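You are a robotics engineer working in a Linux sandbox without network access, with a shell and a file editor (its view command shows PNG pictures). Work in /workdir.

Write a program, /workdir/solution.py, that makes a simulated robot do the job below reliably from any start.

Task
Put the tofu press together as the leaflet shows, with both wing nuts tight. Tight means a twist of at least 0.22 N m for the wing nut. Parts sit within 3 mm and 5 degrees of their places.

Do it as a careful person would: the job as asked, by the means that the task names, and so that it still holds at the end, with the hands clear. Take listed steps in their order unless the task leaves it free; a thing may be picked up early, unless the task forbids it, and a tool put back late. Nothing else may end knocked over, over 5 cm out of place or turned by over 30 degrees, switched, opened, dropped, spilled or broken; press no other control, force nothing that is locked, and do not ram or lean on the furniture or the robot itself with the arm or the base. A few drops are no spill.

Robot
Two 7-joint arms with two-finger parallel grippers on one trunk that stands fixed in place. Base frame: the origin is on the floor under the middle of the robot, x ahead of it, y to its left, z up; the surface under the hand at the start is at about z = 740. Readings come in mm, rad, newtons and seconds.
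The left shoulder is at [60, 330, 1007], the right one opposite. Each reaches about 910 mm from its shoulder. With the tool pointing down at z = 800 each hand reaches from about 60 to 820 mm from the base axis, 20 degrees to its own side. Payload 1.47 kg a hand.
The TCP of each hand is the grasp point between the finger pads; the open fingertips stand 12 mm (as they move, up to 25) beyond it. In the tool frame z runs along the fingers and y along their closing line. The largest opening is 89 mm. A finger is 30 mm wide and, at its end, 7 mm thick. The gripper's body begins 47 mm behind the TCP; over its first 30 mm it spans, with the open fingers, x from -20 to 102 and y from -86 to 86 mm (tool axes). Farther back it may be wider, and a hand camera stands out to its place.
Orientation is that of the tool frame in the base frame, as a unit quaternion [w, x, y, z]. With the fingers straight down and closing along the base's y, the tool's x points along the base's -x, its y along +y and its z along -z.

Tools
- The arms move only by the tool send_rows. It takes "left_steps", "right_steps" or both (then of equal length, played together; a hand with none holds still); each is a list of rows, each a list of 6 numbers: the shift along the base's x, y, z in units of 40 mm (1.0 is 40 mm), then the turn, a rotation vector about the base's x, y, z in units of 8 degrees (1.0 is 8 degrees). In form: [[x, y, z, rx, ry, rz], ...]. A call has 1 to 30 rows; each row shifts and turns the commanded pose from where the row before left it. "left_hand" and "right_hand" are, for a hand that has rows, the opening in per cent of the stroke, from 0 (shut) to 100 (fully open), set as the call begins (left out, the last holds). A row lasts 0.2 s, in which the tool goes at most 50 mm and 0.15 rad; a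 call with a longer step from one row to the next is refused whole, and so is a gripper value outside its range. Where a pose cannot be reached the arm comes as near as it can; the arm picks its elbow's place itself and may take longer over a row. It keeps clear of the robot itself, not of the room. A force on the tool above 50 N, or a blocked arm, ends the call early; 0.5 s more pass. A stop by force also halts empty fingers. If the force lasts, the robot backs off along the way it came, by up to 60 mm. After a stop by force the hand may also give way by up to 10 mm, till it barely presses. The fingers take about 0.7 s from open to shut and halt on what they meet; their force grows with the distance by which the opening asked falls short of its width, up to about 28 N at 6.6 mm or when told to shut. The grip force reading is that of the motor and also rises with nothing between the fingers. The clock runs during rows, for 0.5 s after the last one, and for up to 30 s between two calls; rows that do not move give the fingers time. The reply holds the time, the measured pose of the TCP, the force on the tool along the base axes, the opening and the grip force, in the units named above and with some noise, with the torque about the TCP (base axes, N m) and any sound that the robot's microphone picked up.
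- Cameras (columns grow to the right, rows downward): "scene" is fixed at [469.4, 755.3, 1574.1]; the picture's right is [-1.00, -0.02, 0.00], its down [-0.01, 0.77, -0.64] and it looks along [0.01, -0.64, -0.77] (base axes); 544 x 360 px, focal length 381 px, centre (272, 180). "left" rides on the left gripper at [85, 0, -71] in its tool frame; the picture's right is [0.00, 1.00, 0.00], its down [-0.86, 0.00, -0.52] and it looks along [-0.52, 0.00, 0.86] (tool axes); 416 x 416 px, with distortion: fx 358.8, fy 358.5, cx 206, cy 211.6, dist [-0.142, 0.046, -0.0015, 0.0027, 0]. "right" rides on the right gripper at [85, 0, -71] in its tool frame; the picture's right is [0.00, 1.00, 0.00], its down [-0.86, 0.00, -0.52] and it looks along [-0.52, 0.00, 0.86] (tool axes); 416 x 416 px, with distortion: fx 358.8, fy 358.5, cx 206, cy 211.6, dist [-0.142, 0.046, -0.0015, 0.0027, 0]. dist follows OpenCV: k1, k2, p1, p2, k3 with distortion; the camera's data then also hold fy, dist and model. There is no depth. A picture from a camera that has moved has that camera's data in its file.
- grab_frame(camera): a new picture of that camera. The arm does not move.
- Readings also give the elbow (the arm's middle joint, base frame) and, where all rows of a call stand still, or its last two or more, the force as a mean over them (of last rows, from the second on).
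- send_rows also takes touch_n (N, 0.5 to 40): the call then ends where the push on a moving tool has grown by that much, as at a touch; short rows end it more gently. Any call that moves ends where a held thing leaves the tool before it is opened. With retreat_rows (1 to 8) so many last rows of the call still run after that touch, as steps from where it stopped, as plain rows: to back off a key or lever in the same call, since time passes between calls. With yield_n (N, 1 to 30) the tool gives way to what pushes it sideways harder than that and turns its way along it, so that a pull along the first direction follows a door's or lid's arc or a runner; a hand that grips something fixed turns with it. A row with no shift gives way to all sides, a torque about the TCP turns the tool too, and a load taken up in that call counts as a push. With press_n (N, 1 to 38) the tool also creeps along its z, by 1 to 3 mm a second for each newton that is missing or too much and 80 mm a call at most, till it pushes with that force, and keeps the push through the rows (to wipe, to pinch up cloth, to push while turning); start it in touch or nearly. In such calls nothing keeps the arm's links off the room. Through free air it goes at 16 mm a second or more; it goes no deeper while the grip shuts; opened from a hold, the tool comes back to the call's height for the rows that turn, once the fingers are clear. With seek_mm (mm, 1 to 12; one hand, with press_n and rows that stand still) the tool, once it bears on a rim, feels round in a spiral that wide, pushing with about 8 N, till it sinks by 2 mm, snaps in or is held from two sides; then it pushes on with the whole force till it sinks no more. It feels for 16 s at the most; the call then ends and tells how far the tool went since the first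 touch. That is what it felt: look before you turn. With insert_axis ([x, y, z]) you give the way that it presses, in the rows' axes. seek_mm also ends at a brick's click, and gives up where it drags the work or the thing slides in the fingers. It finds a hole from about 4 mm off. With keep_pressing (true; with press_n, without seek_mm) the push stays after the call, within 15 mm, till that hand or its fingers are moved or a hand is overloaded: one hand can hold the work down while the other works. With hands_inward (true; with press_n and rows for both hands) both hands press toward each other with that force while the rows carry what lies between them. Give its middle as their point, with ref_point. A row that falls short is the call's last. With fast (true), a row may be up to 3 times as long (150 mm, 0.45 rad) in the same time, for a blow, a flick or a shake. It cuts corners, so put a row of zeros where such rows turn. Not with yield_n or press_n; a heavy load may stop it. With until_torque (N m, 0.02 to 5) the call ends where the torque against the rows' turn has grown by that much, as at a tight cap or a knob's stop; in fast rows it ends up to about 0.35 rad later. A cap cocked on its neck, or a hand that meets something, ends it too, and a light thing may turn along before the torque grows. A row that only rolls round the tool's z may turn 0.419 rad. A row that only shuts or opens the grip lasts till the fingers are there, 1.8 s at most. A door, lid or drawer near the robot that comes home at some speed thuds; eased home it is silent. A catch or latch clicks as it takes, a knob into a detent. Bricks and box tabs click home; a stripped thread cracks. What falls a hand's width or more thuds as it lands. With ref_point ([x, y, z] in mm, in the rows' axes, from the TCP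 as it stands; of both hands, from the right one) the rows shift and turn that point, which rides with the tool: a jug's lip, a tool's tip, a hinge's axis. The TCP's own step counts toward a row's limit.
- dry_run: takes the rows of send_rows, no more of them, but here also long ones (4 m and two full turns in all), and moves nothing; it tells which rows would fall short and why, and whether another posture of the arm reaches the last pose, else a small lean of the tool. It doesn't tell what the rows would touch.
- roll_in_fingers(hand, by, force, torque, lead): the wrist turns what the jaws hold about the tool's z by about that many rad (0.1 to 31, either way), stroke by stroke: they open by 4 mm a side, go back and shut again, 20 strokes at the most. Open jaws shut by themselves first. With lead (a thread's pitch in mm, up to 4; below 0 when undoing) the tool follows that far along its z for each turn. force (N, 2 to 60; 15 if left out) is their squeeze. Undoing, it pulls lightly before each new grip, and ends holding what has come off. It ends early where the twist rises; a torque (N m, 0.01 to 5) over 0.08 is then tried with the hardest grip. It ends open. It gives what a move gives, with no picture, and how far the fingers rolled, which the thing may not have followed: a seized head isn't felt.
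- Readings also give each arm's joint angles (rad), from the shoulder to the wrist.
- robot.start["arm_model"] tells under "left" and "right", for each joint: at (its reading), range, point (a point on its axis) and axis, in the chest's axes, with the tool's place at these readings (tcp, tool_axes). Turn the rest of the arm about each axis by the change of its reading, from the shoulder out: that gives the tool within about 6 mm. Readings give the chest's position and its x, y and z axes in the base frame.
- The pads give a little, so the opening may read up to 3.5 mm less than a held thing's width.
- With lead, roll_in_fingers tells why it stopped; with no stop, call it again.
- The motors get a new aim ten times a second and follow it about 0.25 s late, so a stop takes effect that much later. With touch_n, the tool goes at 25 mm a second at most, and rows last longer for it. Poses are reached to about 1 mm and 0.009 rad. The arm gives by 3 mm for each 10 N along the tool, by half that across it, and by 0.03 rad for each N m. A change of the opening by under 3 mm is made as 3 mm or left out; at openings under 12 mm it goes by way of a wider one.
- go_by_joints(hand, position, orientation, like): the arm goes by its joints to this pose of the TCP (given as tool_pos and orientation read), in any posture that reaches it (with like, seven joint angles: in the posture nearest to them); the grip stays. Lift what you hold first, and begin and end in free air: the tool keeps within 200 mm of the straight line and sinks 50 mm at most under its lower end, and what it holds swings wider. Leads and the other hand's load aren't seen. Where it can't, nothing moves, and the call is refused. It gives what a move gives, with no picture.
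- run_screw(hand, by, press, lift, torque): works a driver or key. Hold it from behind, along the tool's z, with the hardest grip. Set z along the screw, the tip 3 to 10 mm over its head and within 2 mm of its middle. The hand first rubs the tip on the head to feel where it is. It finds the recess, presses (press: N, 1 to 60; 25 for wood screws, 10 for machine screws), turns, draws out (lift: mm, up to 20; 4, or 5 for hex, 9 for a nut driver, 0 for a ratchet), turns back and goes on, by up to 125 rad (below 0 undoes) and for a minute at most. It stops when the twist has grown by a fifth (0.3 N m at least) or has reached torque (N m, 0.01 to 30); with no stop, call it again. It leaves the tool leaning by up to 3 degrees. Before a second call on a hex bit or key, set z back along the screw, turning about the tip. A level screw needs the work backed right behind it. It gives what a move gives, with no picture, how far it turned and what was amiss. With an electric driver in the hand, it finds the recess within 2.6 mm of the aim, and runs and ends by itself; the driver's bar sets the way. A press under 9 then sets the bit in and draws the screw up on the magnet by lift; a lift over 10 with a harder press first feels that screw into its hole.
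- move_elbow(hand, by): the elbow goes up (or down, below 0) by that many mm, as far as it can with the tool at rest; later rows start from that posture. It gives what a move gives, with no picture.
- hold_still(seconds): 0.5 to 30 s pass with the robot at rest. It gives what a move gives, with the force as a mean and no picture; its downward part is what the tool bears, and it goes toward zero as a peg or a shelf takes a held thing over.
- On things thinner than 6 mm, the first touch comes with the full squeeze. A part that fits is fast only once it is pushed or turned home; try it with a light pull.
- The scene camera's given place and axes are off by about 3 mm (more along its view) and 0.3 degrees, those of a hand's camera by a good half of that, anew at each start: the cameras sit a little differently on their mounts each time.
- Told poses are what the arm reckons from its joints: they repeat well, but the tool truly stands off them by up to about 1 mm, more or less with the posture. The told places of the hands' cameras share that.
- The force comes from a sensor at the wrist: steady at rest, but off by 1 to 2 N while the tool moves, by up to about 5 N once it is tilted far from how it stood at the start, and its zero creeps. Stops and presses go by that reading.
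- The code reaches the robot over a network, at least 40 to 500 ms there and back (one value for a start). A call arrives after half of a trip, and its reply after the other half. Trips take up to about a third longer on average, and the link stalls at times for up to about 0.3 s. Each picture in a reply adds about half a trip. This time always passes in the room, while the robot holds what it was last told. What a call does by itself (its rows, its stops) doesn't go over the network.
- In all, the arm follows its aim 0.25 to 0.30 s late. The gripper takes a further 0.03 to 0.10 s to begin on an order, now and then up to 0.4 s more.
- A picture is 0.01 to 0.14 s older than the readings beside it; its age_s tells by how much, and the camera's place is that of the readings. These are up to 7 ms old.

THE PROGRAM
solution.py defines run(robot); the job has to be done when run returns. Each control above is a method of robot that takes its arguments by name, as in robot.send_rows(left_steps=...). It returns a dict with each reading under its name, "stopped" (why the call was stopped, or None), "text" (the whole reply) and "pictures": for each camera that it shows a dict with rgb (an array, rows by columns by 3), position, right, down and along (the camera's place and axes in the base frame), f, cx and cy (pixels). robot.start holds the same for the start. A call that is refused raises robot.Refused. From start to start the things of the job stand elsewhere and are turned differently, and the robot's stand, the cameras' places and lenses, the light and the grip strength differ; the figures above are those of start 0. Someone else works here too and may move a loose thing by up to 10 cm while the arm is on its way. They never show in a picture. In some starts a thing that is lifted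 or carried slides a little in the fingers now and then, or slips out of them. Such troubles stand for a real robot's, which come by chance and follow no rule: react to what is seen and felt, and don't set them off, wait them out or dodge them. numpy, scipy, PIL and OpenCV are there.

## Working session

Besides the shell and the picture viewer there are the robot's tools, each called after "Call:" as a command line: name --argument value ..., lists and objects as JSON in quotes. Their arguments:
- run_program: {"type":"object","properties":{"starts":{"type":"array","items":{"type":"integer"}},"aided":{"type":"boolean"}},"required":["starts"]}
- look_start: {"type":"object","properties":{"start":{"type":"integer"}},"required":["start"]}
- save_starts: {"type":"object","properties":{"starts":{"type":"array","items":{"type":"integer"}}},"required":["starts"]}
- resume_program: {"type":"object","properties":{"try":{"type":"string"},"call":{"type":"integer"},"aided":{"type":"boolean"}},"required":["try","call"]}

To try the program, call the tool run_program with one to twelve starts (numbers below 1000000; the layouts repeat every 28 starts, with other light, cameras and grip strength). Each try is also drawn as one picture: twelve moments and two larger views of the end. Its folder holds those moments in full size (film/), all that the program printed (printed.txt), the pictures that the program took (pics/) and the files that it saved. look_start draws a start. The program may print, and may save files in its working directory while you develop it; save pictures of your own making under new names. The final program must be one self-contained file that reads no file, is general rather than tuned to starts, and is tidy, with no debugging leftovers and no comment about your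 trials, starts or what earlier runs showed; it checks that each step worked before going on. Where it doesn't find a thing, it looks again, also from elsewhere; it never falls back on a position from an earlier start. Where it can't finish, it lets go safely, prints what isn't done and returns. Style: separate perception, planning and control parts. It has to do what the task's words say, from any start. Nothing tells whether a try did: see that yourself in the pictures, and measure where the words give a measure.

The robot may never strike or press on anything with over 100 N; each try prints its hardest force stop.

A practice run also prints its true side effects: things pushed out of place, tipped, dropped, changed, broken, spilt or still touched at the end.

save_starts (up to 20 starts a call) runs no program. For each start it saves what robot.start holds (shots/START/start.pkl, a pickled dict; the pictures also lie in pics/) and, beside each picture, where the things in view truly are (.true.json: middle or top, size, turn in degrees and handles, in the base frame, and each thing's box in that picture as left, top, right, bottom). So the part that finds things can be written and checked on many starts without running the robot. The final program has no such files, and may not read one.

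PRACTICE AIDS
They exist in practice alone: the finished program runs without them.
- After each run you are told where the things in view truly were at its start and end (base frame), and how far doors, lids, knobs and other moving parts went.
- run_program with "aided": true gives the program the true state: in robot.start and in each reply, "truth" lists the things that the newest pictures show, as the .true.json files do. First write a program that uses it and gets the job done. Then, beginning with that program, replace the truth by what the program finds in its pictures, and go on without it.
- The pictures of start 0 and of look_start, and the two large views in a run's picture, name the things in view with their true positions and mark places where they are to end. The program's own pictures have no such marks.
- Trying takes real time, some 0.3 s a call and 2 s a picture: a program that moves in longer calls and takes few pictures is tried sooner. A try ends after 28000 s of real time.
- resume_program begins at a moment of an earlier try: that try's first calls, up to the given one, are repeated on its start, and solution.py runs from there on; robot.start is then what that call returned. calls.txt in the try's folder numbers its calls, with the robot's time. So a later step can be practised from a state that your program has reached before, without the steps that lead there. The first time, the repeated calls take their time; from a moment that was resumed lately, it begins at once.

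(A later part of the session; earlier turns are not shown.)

```bash
cd /workdir && ls && wc -l src/*.py
```

```text
ba.py
build.py
camlib.py
col.py
dev.py
devhooks.py
dims.py
ex2.py
ex_lib.py
gmm.py
kin.py
lab.py
mont.py
pics
plan1.py
plan2.py
rec.py
rec_survey.py
resume.py
runs
shots
solution.py
src
start0
sub.py
t1.py
t_cal.py
t_falls.py
t_fing.py
t_j.py
t_leaf.py
t_lid.py
t_log.py
t_plan.py
t_search.py
t_show.py
t_side.py
t_state.py
t_stress.py
t_survey.py
t_time.py
t_zoom.py
tmp
tools_m.py
tr.sh
    96 src/a_geom.py
   137 src/b_shapes.py
   178 src/c_models.py
   386 src/d_vision.py
    87 src/e_scene.py
   206 src/f_read.py
    96 src/k_kin.py
   126 src/m_plan.py
   443 src/n_grasp.py
   261 src/p_control.py
   215 src/q_observe.py
   397 src/r_job.py
  2628 total
```

```bash
cd /workdir && cat src/q_observe.py
```

```text
class Observer:
    """Takes the cameras where they are needed to keep the scene up to date."""

    SEARCH_ORDER = [BAR, PLATE, LONG_WALL, LID, SHORT_WALL, WASHER, NUT]

    def __init__(self, mover):
        self.mover, self.scene, self.press_in_doubt = mover, mover.scene, False

    def views_of(self, target, distance, count, arms=None, probes=None):
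        views = []
        for _ in range(count):
            views.append(self.mover.view(target, distance, arms, views, probes))
        return views

    def find_base(self, views):
        """Search for the base, bare or with parts on it, in more and more views."""
        scene, area = self.scene, ((250, -400), (850, 450))
        for spot in ((520, 50), (520, -150), (520, 250), (660, 50), (420, 50)):
            views.append(self.mover.view(np.r_[spot, scene.table_z + 20], 450, earlier=views[2:]))
            search = Search(BASE, views, scene.things([BASE, *scene.seated()]), scene.ground(with_press=False),
                            covered_by={part.kind.shape.colour for part in scene.seated()} - {"dark"})
            if scene.seated():
                guesses = search.guesses(search.spots(*area), 8)
                if read_press(scene, views, starts=[BASE.nearest(search.climb(T), scene.base) for T in guesses]):
                    return
                continue
            fits = search.run(*area)
            trace('base', *[(f.pose[:3, 3], f.quality, f.purity, f.count) for f in fits[:1]])  #DEV
            if fits and fits[0].quality > 0.3:
                found = fits[0].pose if scene.base is None else BASE.nearest(fits[0].pose, scene.base)
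                return scene.move_base(level_pose(found, found[2, 3]))
        raise Trouble("the base is nowhere to be seen")

    def survey(self):
        """Find the base, the mat, the leaflet and the parts, and calibrate both cameras on the way."""
        scene, mover = self.scene, self.mover
        if RESUMED: return True  #DEV
        self.find_base([View(arm.lens, mover.link.robot.start["pictures"][arm.side], arm.tool, arm.width)
                        for arm in mover.arms])
        frame = scene.table_frame()
        scene.unexplored = [(Shape().box([-260, -600, 0], [260, 600, 96]).box([220, -600, 0], [600, 600, 256]), frame)]
        zones, middle, own = [], [], []
        for arm in mover.arms[::-1]:
            end = apply(frame, 300 * np.sign(arm.home[1, 3]) * Y)
            middle += self.views_of(frame[:3, 3], 335, 3, [arm])
            scene.base = calibrate(scene, middle[-3:]).pose
            zones.append((self.views_of(end, 400, 3, [arm]), end, 260))
            own.append(middle[-3:] + zones[-1][0])
        scene.table_z, views = scene.base[2, 3] - BASE_TOP, own[0] + own[1]
        read_mat(scene, views)
        read_leaflet(scene, views)
        read_parts(scene, zones + [(middle, frame[:3, 3], 260)], self.SEARCH_ORDER)
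        bases = [calibrate(scene, some).pose for some in own]
        trace('bases', bases[0][:3, 3], bases[1][:3, 3], [a.lens.error * RD for a in mover.arms])  #DEV
        scene.base = nudged(bases[0], offset(*bases) / 2)
        scene.table_z = scene.base[2, 3] - BASE_TOP
        scene.mat[2, 3] = scene.table_z + MAT_THICKNESS
        for part in scene.parts:
            fit = refit(scene, part, showing(views, part) or views)
            part.pose, part.inspected = fit.pose, fit.quality > 0.65 and not part.kind.small
        self.account_for_large_parts()
        read_racks(scene)
        scene.unexplored = []
        return True

    def review(self, near, wanted, distance=330, guess=None):
        """Look round a place: forget the loose parts that are gone, find new ones, and try harder for a wanted kind."""
        scene = self.scene
        near = np.r_[near[:2], scene.table_z + MAT_THICKNESS]
        views = self.views_of(near, distance, 3)
        for part in [p for p in scene.parts if not (p.seat or p.held) and len(showing(views, p)) > 1]:
            fit = refit(scene, part, showing(views, part))
            trace('   review', part.kind.name, part.pose[:3, 3].round(), 'q %.2f p %.2f n %d' % (fit.quality, fit.purity, fit.count))  #DEV
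            if believable(part.kind, fit) and fit.count > 120:
                part.pose = fit.pose
            elif fit.count > 80 and fit.quality < 0.4 and not believable(part.kind, fit):
                scene.parts.remove(part)
        before, zones = scene.missing(wanted), [(views, near, 0.6 * distance)]
        if guess:
            fit = refit(scene, guess, views)
            trace('   guess', guess.kind.name, fit.pose[:3, 3].round(), 'q %.2f p %.2f n %d' % (fit.quality, fit.purity, fit.count))  #DEV
            if believable(wanted, fit) and fit.quality > 0.65 and scene.has_room(wanted, fit.pose):
                scene.parts.append(Part(wanted, fit.pose))
        read_parts(scene, zones, self.SEARCH_ORDER)
        if scene.missing(wanted) == before or not wanted.small:
            read_parts(scene, zones, [wanted], askew=True)
        sketch('review', views, [(p.kind.shape, p.pose) for p in scene.parts if not p.held])  #DEV
        return scene.missing(wanted) < before

    def hunt(self, kind):
        """Look all over the table for a loose part of this kind; tells whether one turns up."""
        frame = self.scene.table_frame()
        return any(self.review(apply(frame, [x, y, 0]), kind, distance)
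                   for distance in (380, 290) for x in (-110, 110) for y in (0, -200, 200, -400, 400))

    def account_for_large_parts(self):
        """Hunt for the large parts whose places are not known, lest a hand run into them."""
        for kind in self.SEARCH_ORDER:
            for _ in range(0 if kind.small else self.scene.missing(kind)):
                if not (self.scene.missing(kind) and self.hunt(kind)):
                    break

    def relocate(self, part, *spots):
        """Find a part anew that was let go or lost: round these spots or where it last was, a large one anywhere."""
        known = list(self.scene.parts)
        self.scene.parts.remove(part)
        for spot in (*spots, part.pose[:3, 3]):
            seen = self.review(spot, part.kind, guess=part)
            if seen and (part.kind.small or not self.scene.missing(part.kind)):
                break
        self.account_for_large_parts()
        for found in set(self.scene.loose(part.kind)) - set(known):
            if gap(found.pose, part.pose)[0] < 10:
                found.failed = part.failed
            for seat in self.scene.free_seats(part.kind):
                if sits_well(self.scene, part.kind, seat, found.pose):
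                    self.scene.settle(found, seat, found.pose)

    def inspect(self, part):
        """Make out from close by how a part lies."""
        scene, kind, at = self.scene, part.kind, part.pose[:3, 3]
        distance, reach = (190, 15) if kind.small else (240 + 0.7 * kind.radius, 0.9 * kind.radius)
        views = self.views_of(at, distance, 3, probes=apply(part.pose, kind.corners[::5 if kind.small else 1]))
        found = Search(kind, views, scene.things([part]), scene.ground()).run(at[:2] - reach, at[:2] + reach, 8)
        starts = [fit.pose for fit in found if kind.small or scene.has_room(kind, fit.pose, [part])]
        fits = [refit(scene, part, views, start) for start in [part.pose] + starts[:3]]
        best = max(fits, key=lambda fit: fit.quality + 0.03 * (fit is fits[0] and not kind.small))
        trace('   inspect', kind.name, best.pose[:3, 3], [(round(angle(f.pose[:3, 2], Z)), f.quality, f.purity) for f in fits])  #DEV
        sketch('inspect', views, [(kind.shape, best.pose)])  #DEV
        if not believable(kind, best):
            self.relocate(part)
            raise Trouble(f"the {kind.name} is not where it was")
        part.pose, part.inspected = best.pose, True

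    def confirm(self, part, arm):
        """See the part once more from where the hand sets out to take it."""
        view = arm.look()
        fit = refit(self.scene, part, [view], reaches=(10, 6, 4, 2.5, 1.5))
        distance, spin = gap(part.pose, fit.pose)
        trace('   confirm', offset(part.pose, fit.pose) * RD, 'q %.2f p %.2f n %d' % (fit.quality, fit.purity, fit.count))  #DEV
        sketch('confirm', [view], [(part.kind.shape, fit.pose)])  #DEV
        if fit.quality < (0.3 if fit.purity > 0.1 else 0.6):
            self.relocate(part)
            raise Trouble(f"the {part.kind.name} is not where it was")
        part.pose = pose(fit.pose[:3, 3], (part.pose if part.kind is WASHER else fit.pose)[:3, :3])
        if distance > 5 or spin > 8:
            part.inspected = False
            raise Trouble(f"the {part.kind.name} lies otherwise than it did")

    def check_grasp(self, arm, views):
        """Make out how a part sits in the fingers; gives how far it has slid, and where the base shows beside it."""
        kind, before = arm.held.kind, arm.tool @ arm.in_hand
        held, base = read_grasp(self.scene, views, kind, before)
        sketch('align', views, [(kind.shape, held.pose), (BASE.shape, base.pose)] + [(p.kind.shape, base.pose @ p.on_base) for p in self.scene.seated()])  #DEV
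        arm.check_hold()
        if held.quality < 0.22:
            raise Trouble(f"the {kind.name} is not held as it should be")
        arm.in_hand = inv(arm.tool) @ held.pose
        return np.linalg.norm(apply(held.pose - before, kind.corners), axis=1).max(), base.pose

    def confirm_held(self, giver, taker):
        """See a part that one hand holds out from where the other sets out to take it."""
        part, views = giver.held, taker.look_both()
        fit = Fit(part.kind.shape, giver.tool @ giver.in_hand, doubt(2.5, 1.5))
        adjust([fit], views, [], (10, 6, 4, 2.5, 1.5), anchored(views))
        trace('   held out', offset(fit.guess, fit.pose) * RD, 'q %.2f n %d' % (fit.quality, fit.count))  #DEV
        sketch('pass', views, [(part.kind.shape, fit.pose)])  #DEV
        if fit.quality < 0.3:
            raise Trouble(f"the {part.kind.name} is not held as it should be")
        part.pose = fit.pose

    def align(self, arm):
        """See where the press is and how a part sits in the fingers; gives how far the part has slid."""
        views = arm.look_both()
        self.press_in_doubt = not read_press(self.scene, views, [(arm.held.kind.shape, arm.tool @ arm.in_hand)])
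        if self.press_in_doubt:
            raise Trouble("the press is not where it was")
        slid, base = self.check_grasp(arm, views)
        self.scene.move_base(base)
        return slid

    def find_press(self):
        """See the press from two sides, and search for it if it has gone."""
        views = self.views_of(self.scene.base[:3, 3], 330, 2)
        if not read_press(self.scene, views):
            self.find_base(views)
            read_press(self.scene, self.views_of(self.scene.base[:3, 3], 330, 2))
        self.press_in_doubt = False

    def is_seated(self, part, seat, arm):
        """Whether a part shows on its seat, from where the arms are or from other sides; else it is found anew."""
        scene, views = self.scene, arm.look_both()
        for count in range(max(len(views), 2 - part.kind.small), len(views) + 3):
            while len(views) < count:
                views.append(self.mover.view(part.pose[:3, 3], 240, [arm], views))
            read_press(scene, views, apart=part)
            fit = read_seated(scene, part, views)
            trace('   seated? q', fit.quality, fit.count, offset(seat.pose, inv(scene.base) @ part.kind.nearest(fit.pose, scene.base @ seat.pose)) * RD)  #DEV
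            sketch('seated', views, [(part.kind.shape, fit.pose), (BASE.shape, scene.base)] + [(p.kind.shape, p.pose) for p in self.scene.seated() if p is not part])  #DEV
            if fit.quality > 0.3 and sits_well(scene, part.kind, seat, fit.pose):
                scene.settle(part, seat, fit.pose)
                return True
        part.seat, part.pose = None, fit.pose
        self.relocate(part)
        return False

    def misplaced(self):
        """The parts that a last look round the press shows off their seats."""
        scene = self.scene
        views = self.views_of(raised(scene.base, 60)[:3, 3], 300, 4)
        read_press(scene, views)
        fits = {part: read_seated(scene, part, views) for part in scene.seated()}
        for p, f in fits.items(): trace('   end', p.kind.name, f.quality, f.count, offset(p.seat.pose, inv(scene.base) @ p.kind.nearest(f.pose, scene.base @ p.seat.pose)) * RD)  #DEV
        return [part for part, fit in fits.items()
                if fit.count > 100 and (fit.quality < 0.15 or not sits_well(scene, part.kind, part.seat, fit.pose))]
```

```bash
cd /workdir && cat src/r_job.py
```

```text
class Insertion:
    """Brings the part that an arm holds from above its seat into it, by sight and by feel."""

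    def __init__(self, plan, mover, observer):
        self.arm, self.seat, self.rise = plan.arm, plan.seat, plan.rise
        self.mover, self.observer, self.scene = mover, observer, mover.scene
        self.on_base = inv(self.scene.base) @ plan.goal

    @property
    def place(self):
        return self.scene.base @ self.on_base

    def tool_at(self, height, aside=(0, 0)):
        return shifted(self.place, [*aside, height]) @ inv(self.arm.in_hand)

    def left(self):
        """How far the part still is above where it belongs."""
        self.arm.check_hold()
        return (self.arm.tool @ self.arm.in_hand - self.place)[2, 3]

    def ends(self):
        """Points near both ends of the part, in the tool frame."""
        return apply(self.arm.in_hand, 0.8 * np.outer((1, -1), X) * self.seat.kind.corners[:, 0].max())

    def line_up(self):
        """Bring the part close above its seat, with the other arm's camera watching from the side."""
        arm, low = self.arm, self.seat.entry + 8
        self.mover.travel(arm, self.tool_at(self.rise))
        self.mover.stand_by(arm.other, [self.tool_at(low), self.tool_at(0), backed(self.tool_at(0), 45)])
        for look in range(4):
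            slid = self.observer.align(arm)
            if self.scene.obstacles().clearance(hand_shape(arm.width), [self.tool_at(self.depth() + 5)])[0] < 0:
                raise Trouble(f"the {self.seat.kind.name} has slid too far in the fingers")
            if look and slid < 3:
                return
            if slid > 8:
                arm.settle(self.tool_at(self.rise), 2)
            arm.settle(self.tool_at(low), 1.5)

    def depth(self):
        """How low to aim: past the seat, but short of it with a washer, since a push would tip the bar."""
        if self.seat.kind is not WASHER:
            return -3
        fingers = apply(self.tool_at(0), finger_shape(self.arm.width).corners())
        return 1.5 + max(0, self.place[2, 3] - 4 - fingers[..., 2].min())

    def lower(self, spiral):
        """Go straight down, at a few spots close together and then feeling round; tells whether the part went in."""
        arm, seat = self.arm, self.seat
        for aside in ((0, 0), (0, 0), (0.8, 0), (-0.8, 0), (0, 0.8), (0, -0.8)):
            arm.settle(self.tool_at(seat.entry + 2, aside), 0.35, self.ends(), 5)
            arm.feel((self.depth() - self.left()) * Z, 4, 2)
            trace('   left', self.left(), offset(arm.tool @ arm.in_hand, self.place) * RD)  #DEV
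            if self.left() < max(seat.entry - 5, seat.inside):
                break
        if self.left() > seat.inside and spiral:
            arm.send([STILL] * 3, press_n=9, seek_mm=spiral, insert_axis=[0, 0, -1])
            trace('   sought', self.left(), offset(arm.tool @ arm.in_hand, self.place) * RD, arm.read('ft_force'))  #DEV
            arm.feel(1.5 * Z, 30)
            return self.left() < seat.inside + 1.5
        return self.left() < seat.inside

    def slide_in(self):
        """Stand a long wall just beside its groove and slide it over; if one end hangs on, draw it after the other."""
        arm, place = self.arm, self.place
        inward = place[:3, 1] * np.sign((self.scene.base[:3, 3] - place[:3, 3]) @ place[:3, 1])
        arm.settle(self.tool_at(self.seat.entry + 2, -1.2 * inward[:2]), 0.6, self.ends())
        force, torque = arm.wrench()

        def push(shift, press):
            arm.send([np.r_[shift, 0, 0, 0], STILL, STILL], press_n=press, insert_axis=[0, 0, -1])
            trace('      push', *[v @ np.array([place[:3, 0], inward, Z]).T for v in ((arm.tool @ arm.in_hand - place)[:3, 3], logm((arm.tool @ arm.in_hand @ inv(place))[:3, :3]) * 57.3, arm.wrench()[0] - force, 10 * (arm.wrench()[1] - torque))])  #DEV

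        arm.feel((GROOVE_DEPTH - self.left()) * Z, 3, 2)
        push(0 * Z, 6)
        for _ in range(12):
            if abs(self.left() - GROOVE_DEPTH - 1) > 2.4 or (arm.tool @ arm.in_hand - place)[:3, 3] @ inward > 2.5:
                break
            push(0.9 * inward, 6)
        low_end, before = np.cross(inward, Z) * np.sign((arm.wrench()[1] - torque) @ inward), GROOVE_DEPTH
        for _ in range(12):
            if not 1.2 < self.left() < GROOVE_DEPTH - 1:
                break
            load, sunk, before = (arm.wrench()[0] - force) * [1, 1, 0], before - self.left(), self.left()
            if sunk > 0.7 or load @ low_end < -5.5:
                push(0.4 * load, 10)
            else:
                push(0.4 * (load @ inward + 1) * inward + low_end, 6)
        return self.left() < self.seat.inside

    def start_thread(self):
        """Turn a nut that bears on its rod; tells whether the thread then holds it against a light pull."""
        arm = self.arm
        self.mover.park(arm.other)
        arm.roll(WINDING - arm.winding, 10, press_n=4, until_torque=0.25)
        trace('   turned', self.left(), arm.read('ft_force'), arm.twist())  #DEV
        arm.send([np.r_[1.2 * Z, 0, 0, 0], STILL])
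        holds = arm.feel(5 * Z, 3.5, 0.7)
        trace('   pulled', holds, self.left(), arm.read('ft_force'))  #DEV
        return holds and arm.holds()

    def attempt(self, spiral):
        """Tells whether the part has gone in."""
        self.line_up()
        if self.seat.kind is LONG_WALL:
            return self.slide_in()
        return self.lower(spiral) and (self.seat.kind is not NUT or self.start_thread())


class Handler:
    """Takes parts, passes them from hand to hand, puts them on their seats and sets them down."""

    def __init__(self, mover, observer):
        self.mover, self.observer, self.scene = mover, observer, mover.scene

    def grasp(self, part, plan):
        """Go the last bit to a part and close the fingers on it."""
        arm, grip, name = plan.arm, plan.grip, part.kind.name
        tool = part.pose @ grip.first
        touched = not arm.settle(backed(tool, 38)) or arm.creep(offset(backed(tool, 38), tool), 5, 4)
        trace('   at part', offset(arm.tool, tool) * RD, touched)  #DEV
        if touched and gap(arm.tool, tool)[0] > 3:
            raise Trouble(f"the fingers met something short of the {name}")
        if touched:
            arm.feel(-1.0 * tool[:3, 2], 30)
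        if grip.grounded:
            arm.grip(grip.width + 7)
            if arm.probe(-4.2 * Z, 0.8):
                arm.feel(0.5 * Z, 30)
        miss = apply(inv(arm.tool), tool[:3, 3]) * [1, 0, 1]
        arm.grip(0)
        trace('   gripped', arm.width, grip.width, arm.read('ft_force'))  #DEV
        if not (-4 < arm.width - grip.width < 3 if grip.firm else arm.width > 1.5):
            raise Trouble(f"the fingers closed to {arm.width:.0f} mm on the {name}")
        arm.held, arm.in_hand, arm.held_width, part.held = part, shifted(inv(grip.hold), miss), arm.width, True

    def pick(self, part, plan):
        arm = plan.arm
        part.failed.append((arm, plan.grip.hold))
        self.mover.park(arm.other)
        self.mover.unwind(arm)
        self.mover.travel(arm, backed(part.pose @ plan.grip.first, STAND_OFF), width=plan.opening)
        self.observer.confirm(part, arm)
        part.inspected = False
        self.grasp(part, plan)
        below_mat = self.scene.mat[2, 3] - apply(part.pose, part.kind.corners)[:, 2].min()
        lifted = arm.tool[2, 3] + 20 + max(below_mat, 0)
        stuck = all(arm.feel((lifted - arm.tool[2, 3]) * Z, 7, 4) for _ in range(2))
        arm.check_hold()
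        if stuck:
            self.let_go(arm)
            raise Trouble(f"the {part.kind.name} does not come up")
        if part.kind.radius < 60:
            self.mover.draw_in(arm)
        inject(self, arm)  #DEV

    def pass_over(self, part, plan):
        """Hold a part out with one hand and take it with the other."""
        giver, taker = plan.giver.arm, plan.arm
        self.mover.travel(giver, plan.giver.goal @ inv(giver.in_hand))
        self.observer.check_grasp(giver, [giver.look()])
        giver.settle(plan.giver.goal @ inv(giver.in_hand), 2)
        part.failed.append((taker, plan.grip.hold))
        self.mover.travel(taker, backed(plan.giver.goal @ plan.grip.hold, STAND_OFF), True, plan.opening)
        self.observer.confirm_held(giver, taker)
        self.grasp(part, plan)
        self.let_go(giver)
        part.held = True
        taker.check_hold()

    def let_go(self, arm, spare=10):
        """Open the fingers a little and draw them off the part."""
        part, arm.held = arm.held, None
        part.pose, part.held = arm.tool @ arm.in_hand, False
        arm.grip(arm.held_width + spare)
        arm.feel(-45 * arm.tool[:3, 2], 12, 5)

    def seat(self, plan):
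        arm, part, insertion = plan.arm, plan.arm.held, Insertion(plan, self.mover, self.observer)
        for spiral in (0, 0, 2, 3.5):
            if insertion.attempt(spiral):
                break
            self.withdraw(arm)
        else:
            raise Trouble(f"the {part.kind.name} does not go in")
        self.let_go(arm)
        if part.kind is not NUT:
            part.pose = insertion.place
        if not self.observer.is_seated(part, plan.seat, arm):
            raise Trouble(f"the {part.kind.name} is not on its seat")

    def set_down(self, plan):
        arm, part = plan.arm, plan.arm.held
        self.mover.travel(arm, raised(plan.goal, plan.rise) @ inv(arm.in_hand))
        if arm.feel(-(plan.rise + (-1 if part.kind.small else 4)) * Z, 4):
            arm.feel(0.7 * Z, 30)
        self.let_go(arm, 10 if plan.grip.firm else max(10, 52 - arm.held_width))
        self.observer.relocate(part)

    def withdraw(self, arm):
        """Draw the hand out into the open: upward with a part, else back along the fingers."""
        for _ in range(5):
            if self.mover.obstacles(arm, beside=True).clearance(arm.shape(), [arm.tool])[0] > 12:
                return
            arm.feel(18 * (Z if arm.held else -arm.tool[:3, 2]), 20, 5)

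    def recover(self):
        """Free the hands after a step that went wrong, and find what they have lost."""
        lost = []
        for arm in self.mover.arms:
            arm.send([STILL] * 3)
            if arm.held and not arm.holds():
                lost.append((arm.held, arm.tool[:3, 3]))
                arm.held = None
            if not arm.held:
                if arm.read("finger_force") > 5 and arm.width > 1.5:
                    arm.grip(arm.width + 10)
                self.withdraw(arm)
        for arm in self.mover.arms:
            if arm.held:
                self.withdraw(arm)
                self.set_down(plan_putting_back(self.scene, arm, self.mover.obstacles(arm)))
        for part, spot in lost:
            if part.held:
                self.observer.relocate(part, spot)
        if self.observer.press_in_doubt:
            self.observer.find_press()


class Screwer:
    """Turns a nut with the pads on its hub and along its wings, half a turn at a stroke."""

    TIGHT, OPENING = 0.33, 54   # N m, with room to spare over the 0.22 asked for; mm

    def __init__(self, mover, observer):
        self.mover, self.observer, self.scene = mover, observer, mover.scene
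        self.axes = {}

    def centred(self, nut, arm, tool):
        """A pose at a nut, put on the axis that this arm last turned it about unless the press has moved since."""
        away = (self.axes.get((nut, arm), tool[:3, 3]) - tool[:3, 3]) * [1, 1, 0]
        tool = shifted(tool, away) if np.linalg.norm(away) < 1.2 else tool
        self.axes[nut, arm] = tool[:3, 3]
        return tool

    def approach(self, nut):
        arm, tool = plan_turning(nut.pose, self.mover.arms, self.scene.obstacles([nut]))
        hold = inv(nut.pose) @ tool
        self.mover.travel(arm, backed(tool, 25), width=self.OPENING)
        if not self.observer.is_seated(nut, nut.seat, arm):
            raise Trouble("the wing nut is not on its rod")
        tool = self.centred(nut, arm, nut.pose @ hold)
        self.mover.travel(arm, backed(tool, 25), width=self.OPENING)
        if not arm.settle(tool, 0.4, tries=6):
            raise Trouble("the fingers met something at the wing nut")
        return arm

    def snug(self, arm, zero):
        """Go on in small steps; gives how far they went and whether the nut is tight."""
        for steps in range(1, 16):
            arm.roll(2, 3)
            trace('      twist', arm.twist() - zero)  #DEV
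            if arm.twist() - zero > self.TIGHT:
                return 2 * steps, True
        return 2 * steps, False

    def turn(self, nut, degrees, per_row):
        """Turn a nut down by so much, or until it is tight; gives how far it went and whether it is."""
        arm, done, tight = self.approach(nut), 0, False
        while done < degrees - 1 and not tight:
            if arm.winding > WINDING - 63:
                arm.roll(-180, 20)
            zero = arm.twist()
            arm.grip(0)
            if not 12 < arm.width < 22:
                raise Trouble("the fingers missed the hub of the wing nut")
            went, stopped = arm.roll(min(180, degrees - done, WINDING - arm.winding), per_row, until_torque=0.16)
            more, tight = self.snug(arm, zero) if stopped else (0, False)
            trace('   stroke', went, stopped, more, tight, arm.read('ft_force'), arm.twist(), arm.width)  #DEV
            done, sunk = done + went + more, THREAD_PITCH * (went + more) / 360
            nut.on_base = raised(nut.on_base, -sunk) @ pose(R=turn(Z, -went - more))
            arm.send([np.r_[-sunk * Z, 0, 0, 0], STILL, STILL], self.OPENING)
        self.scene.move_base(self.scene.base)
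        arm.feel(25 * Z, 12, 5)
        return done, tight


# ======================================================================================
# The job.
# ======================================================================================
class Job:
    ATTEMPTS = 24

    def __init__(self, robot):
        self.scene = Scene()
        self.mover = Mover(robot, self.scene)
        self.observer = Observer(self.mover)
        self.handler = Handler(self.mover, self.observer)
        self.screwer = Screwer(self.mover, self.observer)
        self.tight = False

    def persist(self, step, *arguments):
        """Repeat a step until it tells that it is done, getting out of trouble in between."""
        troubled = False
        for _ in range(self.ATTEMPTS):
            try:
                if troubled:
                    self.handler.recover()
                troubled = False
                checkpoint(self)  #DEV
                if step(*arguments):
                    return
            except Impasse:
                raise
            except Exception as trouble:
                print(f"Trying again: {trouble}.")
                trace('TROUBLE', trouble if isinstance(trouble, Trouble) else __import__('traceback').format_exc())  #DEV
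                troubled = True
        raise Trouble("a step failed again and again")

    def bring(self, kind):
        """Bring a part of this kind to a seat, or at least nearer to it."""
        if not (self.scene.loose(kind) or self.observer.hunt(kind)):
            raise Impasse(f"no {kind.name} is to be seen")
        for part in self.scene.loose(kind):
            if not part.inspected:
                self.observer.inspect(part)
        plan, part = plan_next(self.scene, kind, self.mover.arms, self.mover.obstacles_without)
        trace(kind.name, 'SEAT' if plan.seat else 'DOWN', plan.arm.side, 'cost', plan.cost, part.pose[:3, 3], 'tilt', angle(part.pose[:3, 2], Z), 'lean', angle((part.pose @ plan.grip.first)[:3, 2], -Z), angle((plan.goal @ plan.grip.hold)[:3, 2], -Z), 'w', plan.grip.width, 'skew', plan.grip.skew, 'firm', plan.grip.firm, 'to', plan.goal[:3, 3], angle(plan.goal[:3, 2], Z))  #DEV
        self.handler.pick(part, plan.giver or plan)
        if plan.giver:
            trace('   PASS at', plan.giver.goal[:3, 3], 'giver cost', plan.giver.cost, 'leans', angle((plan.giver.goal @ plan.giver.grip.hold)[:3, 2], -Z), angle((plan.giver.goal @ plan.grip.hold)[:3, 2], -Z))  #DEV
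            self.handler.pass_over(part, plan)
        if plan.seat:
            self.handler.seat(plan)
        else:
            self.handler.set_down(plan)
        return bool(plan.seat)

    def run_down(self, nut):
        """Spin a nut down to just above its washer; further alone, it would tip the bar."""
        above = nut.on_base[2, 3] - nut.seat.pose[2, 3] - 1.2
        if above > 0.3:
            self.screwer.turn(nut, 360 * above / THREAD_PITCH, 20)
        nut.run_down = True
        return True

    def tighten(self):
        """Tighten the nuts by turns, until one is found still tight after the other was made so."""
        other_tight = False
        for nut in self.scene.seated(NUT)[::-1] * 12:
            turned, tight = self.screwer.turn(nut, 180, 5)
            self.tight, other_tight = tight and other_tight and turned < 40, tight
            if self.tight:
                break
        return self.tight

    def advance(self):
        """Take the next step that the state of the press calls for; tells whether it got done."""
        for nut in self.scene.seated(NUT):
            if not nut.run_down:
                return self.run_down(nut)
        for seat in SEATS:
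            if seat in self.scene.free_seats(seat.kind):
                return self.bring(seat.kind)
        return self.tighten()

    def do(self):
        self.persist(self.observer.survey)
        for _ in range(2 * len(SEATS)):
            if not self.tight:
                self.persist(self.advance)
        for part in self.observer.misplaced():
            print(f"Not done: a {part.kind.name} seems to be off its place.")

    def leave(self):
        """Let go of everything and take the hands out of the way."""
        for step in [self.handler.recover] + [functools.partial(self.mover.park, arm) for arm in self.mover.arms]:
            try:
                step()
            except Exception as trouble:
                print(f"While leaving: {trouble}.")

    def undone(self):
        empty = [seat.kind.name for seat in SEATS if seat in self.scene.free_seats(seat.kind)]
        return [f"a {name} is not in place" for name in empty] + ["the wing nuts are not tight"] * (not self.tight)


def run(robot):
    job = Job(robot)
    restore(job)  #DEV
    try:
        job.do()
    except Trouble as trouble:
        print(f"Giving up: {trouble}.")
    job.leave()
    print("Not done: " + "; ".join(job.undone()) + "." if job.undone() else "The press is together and tight.")
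```

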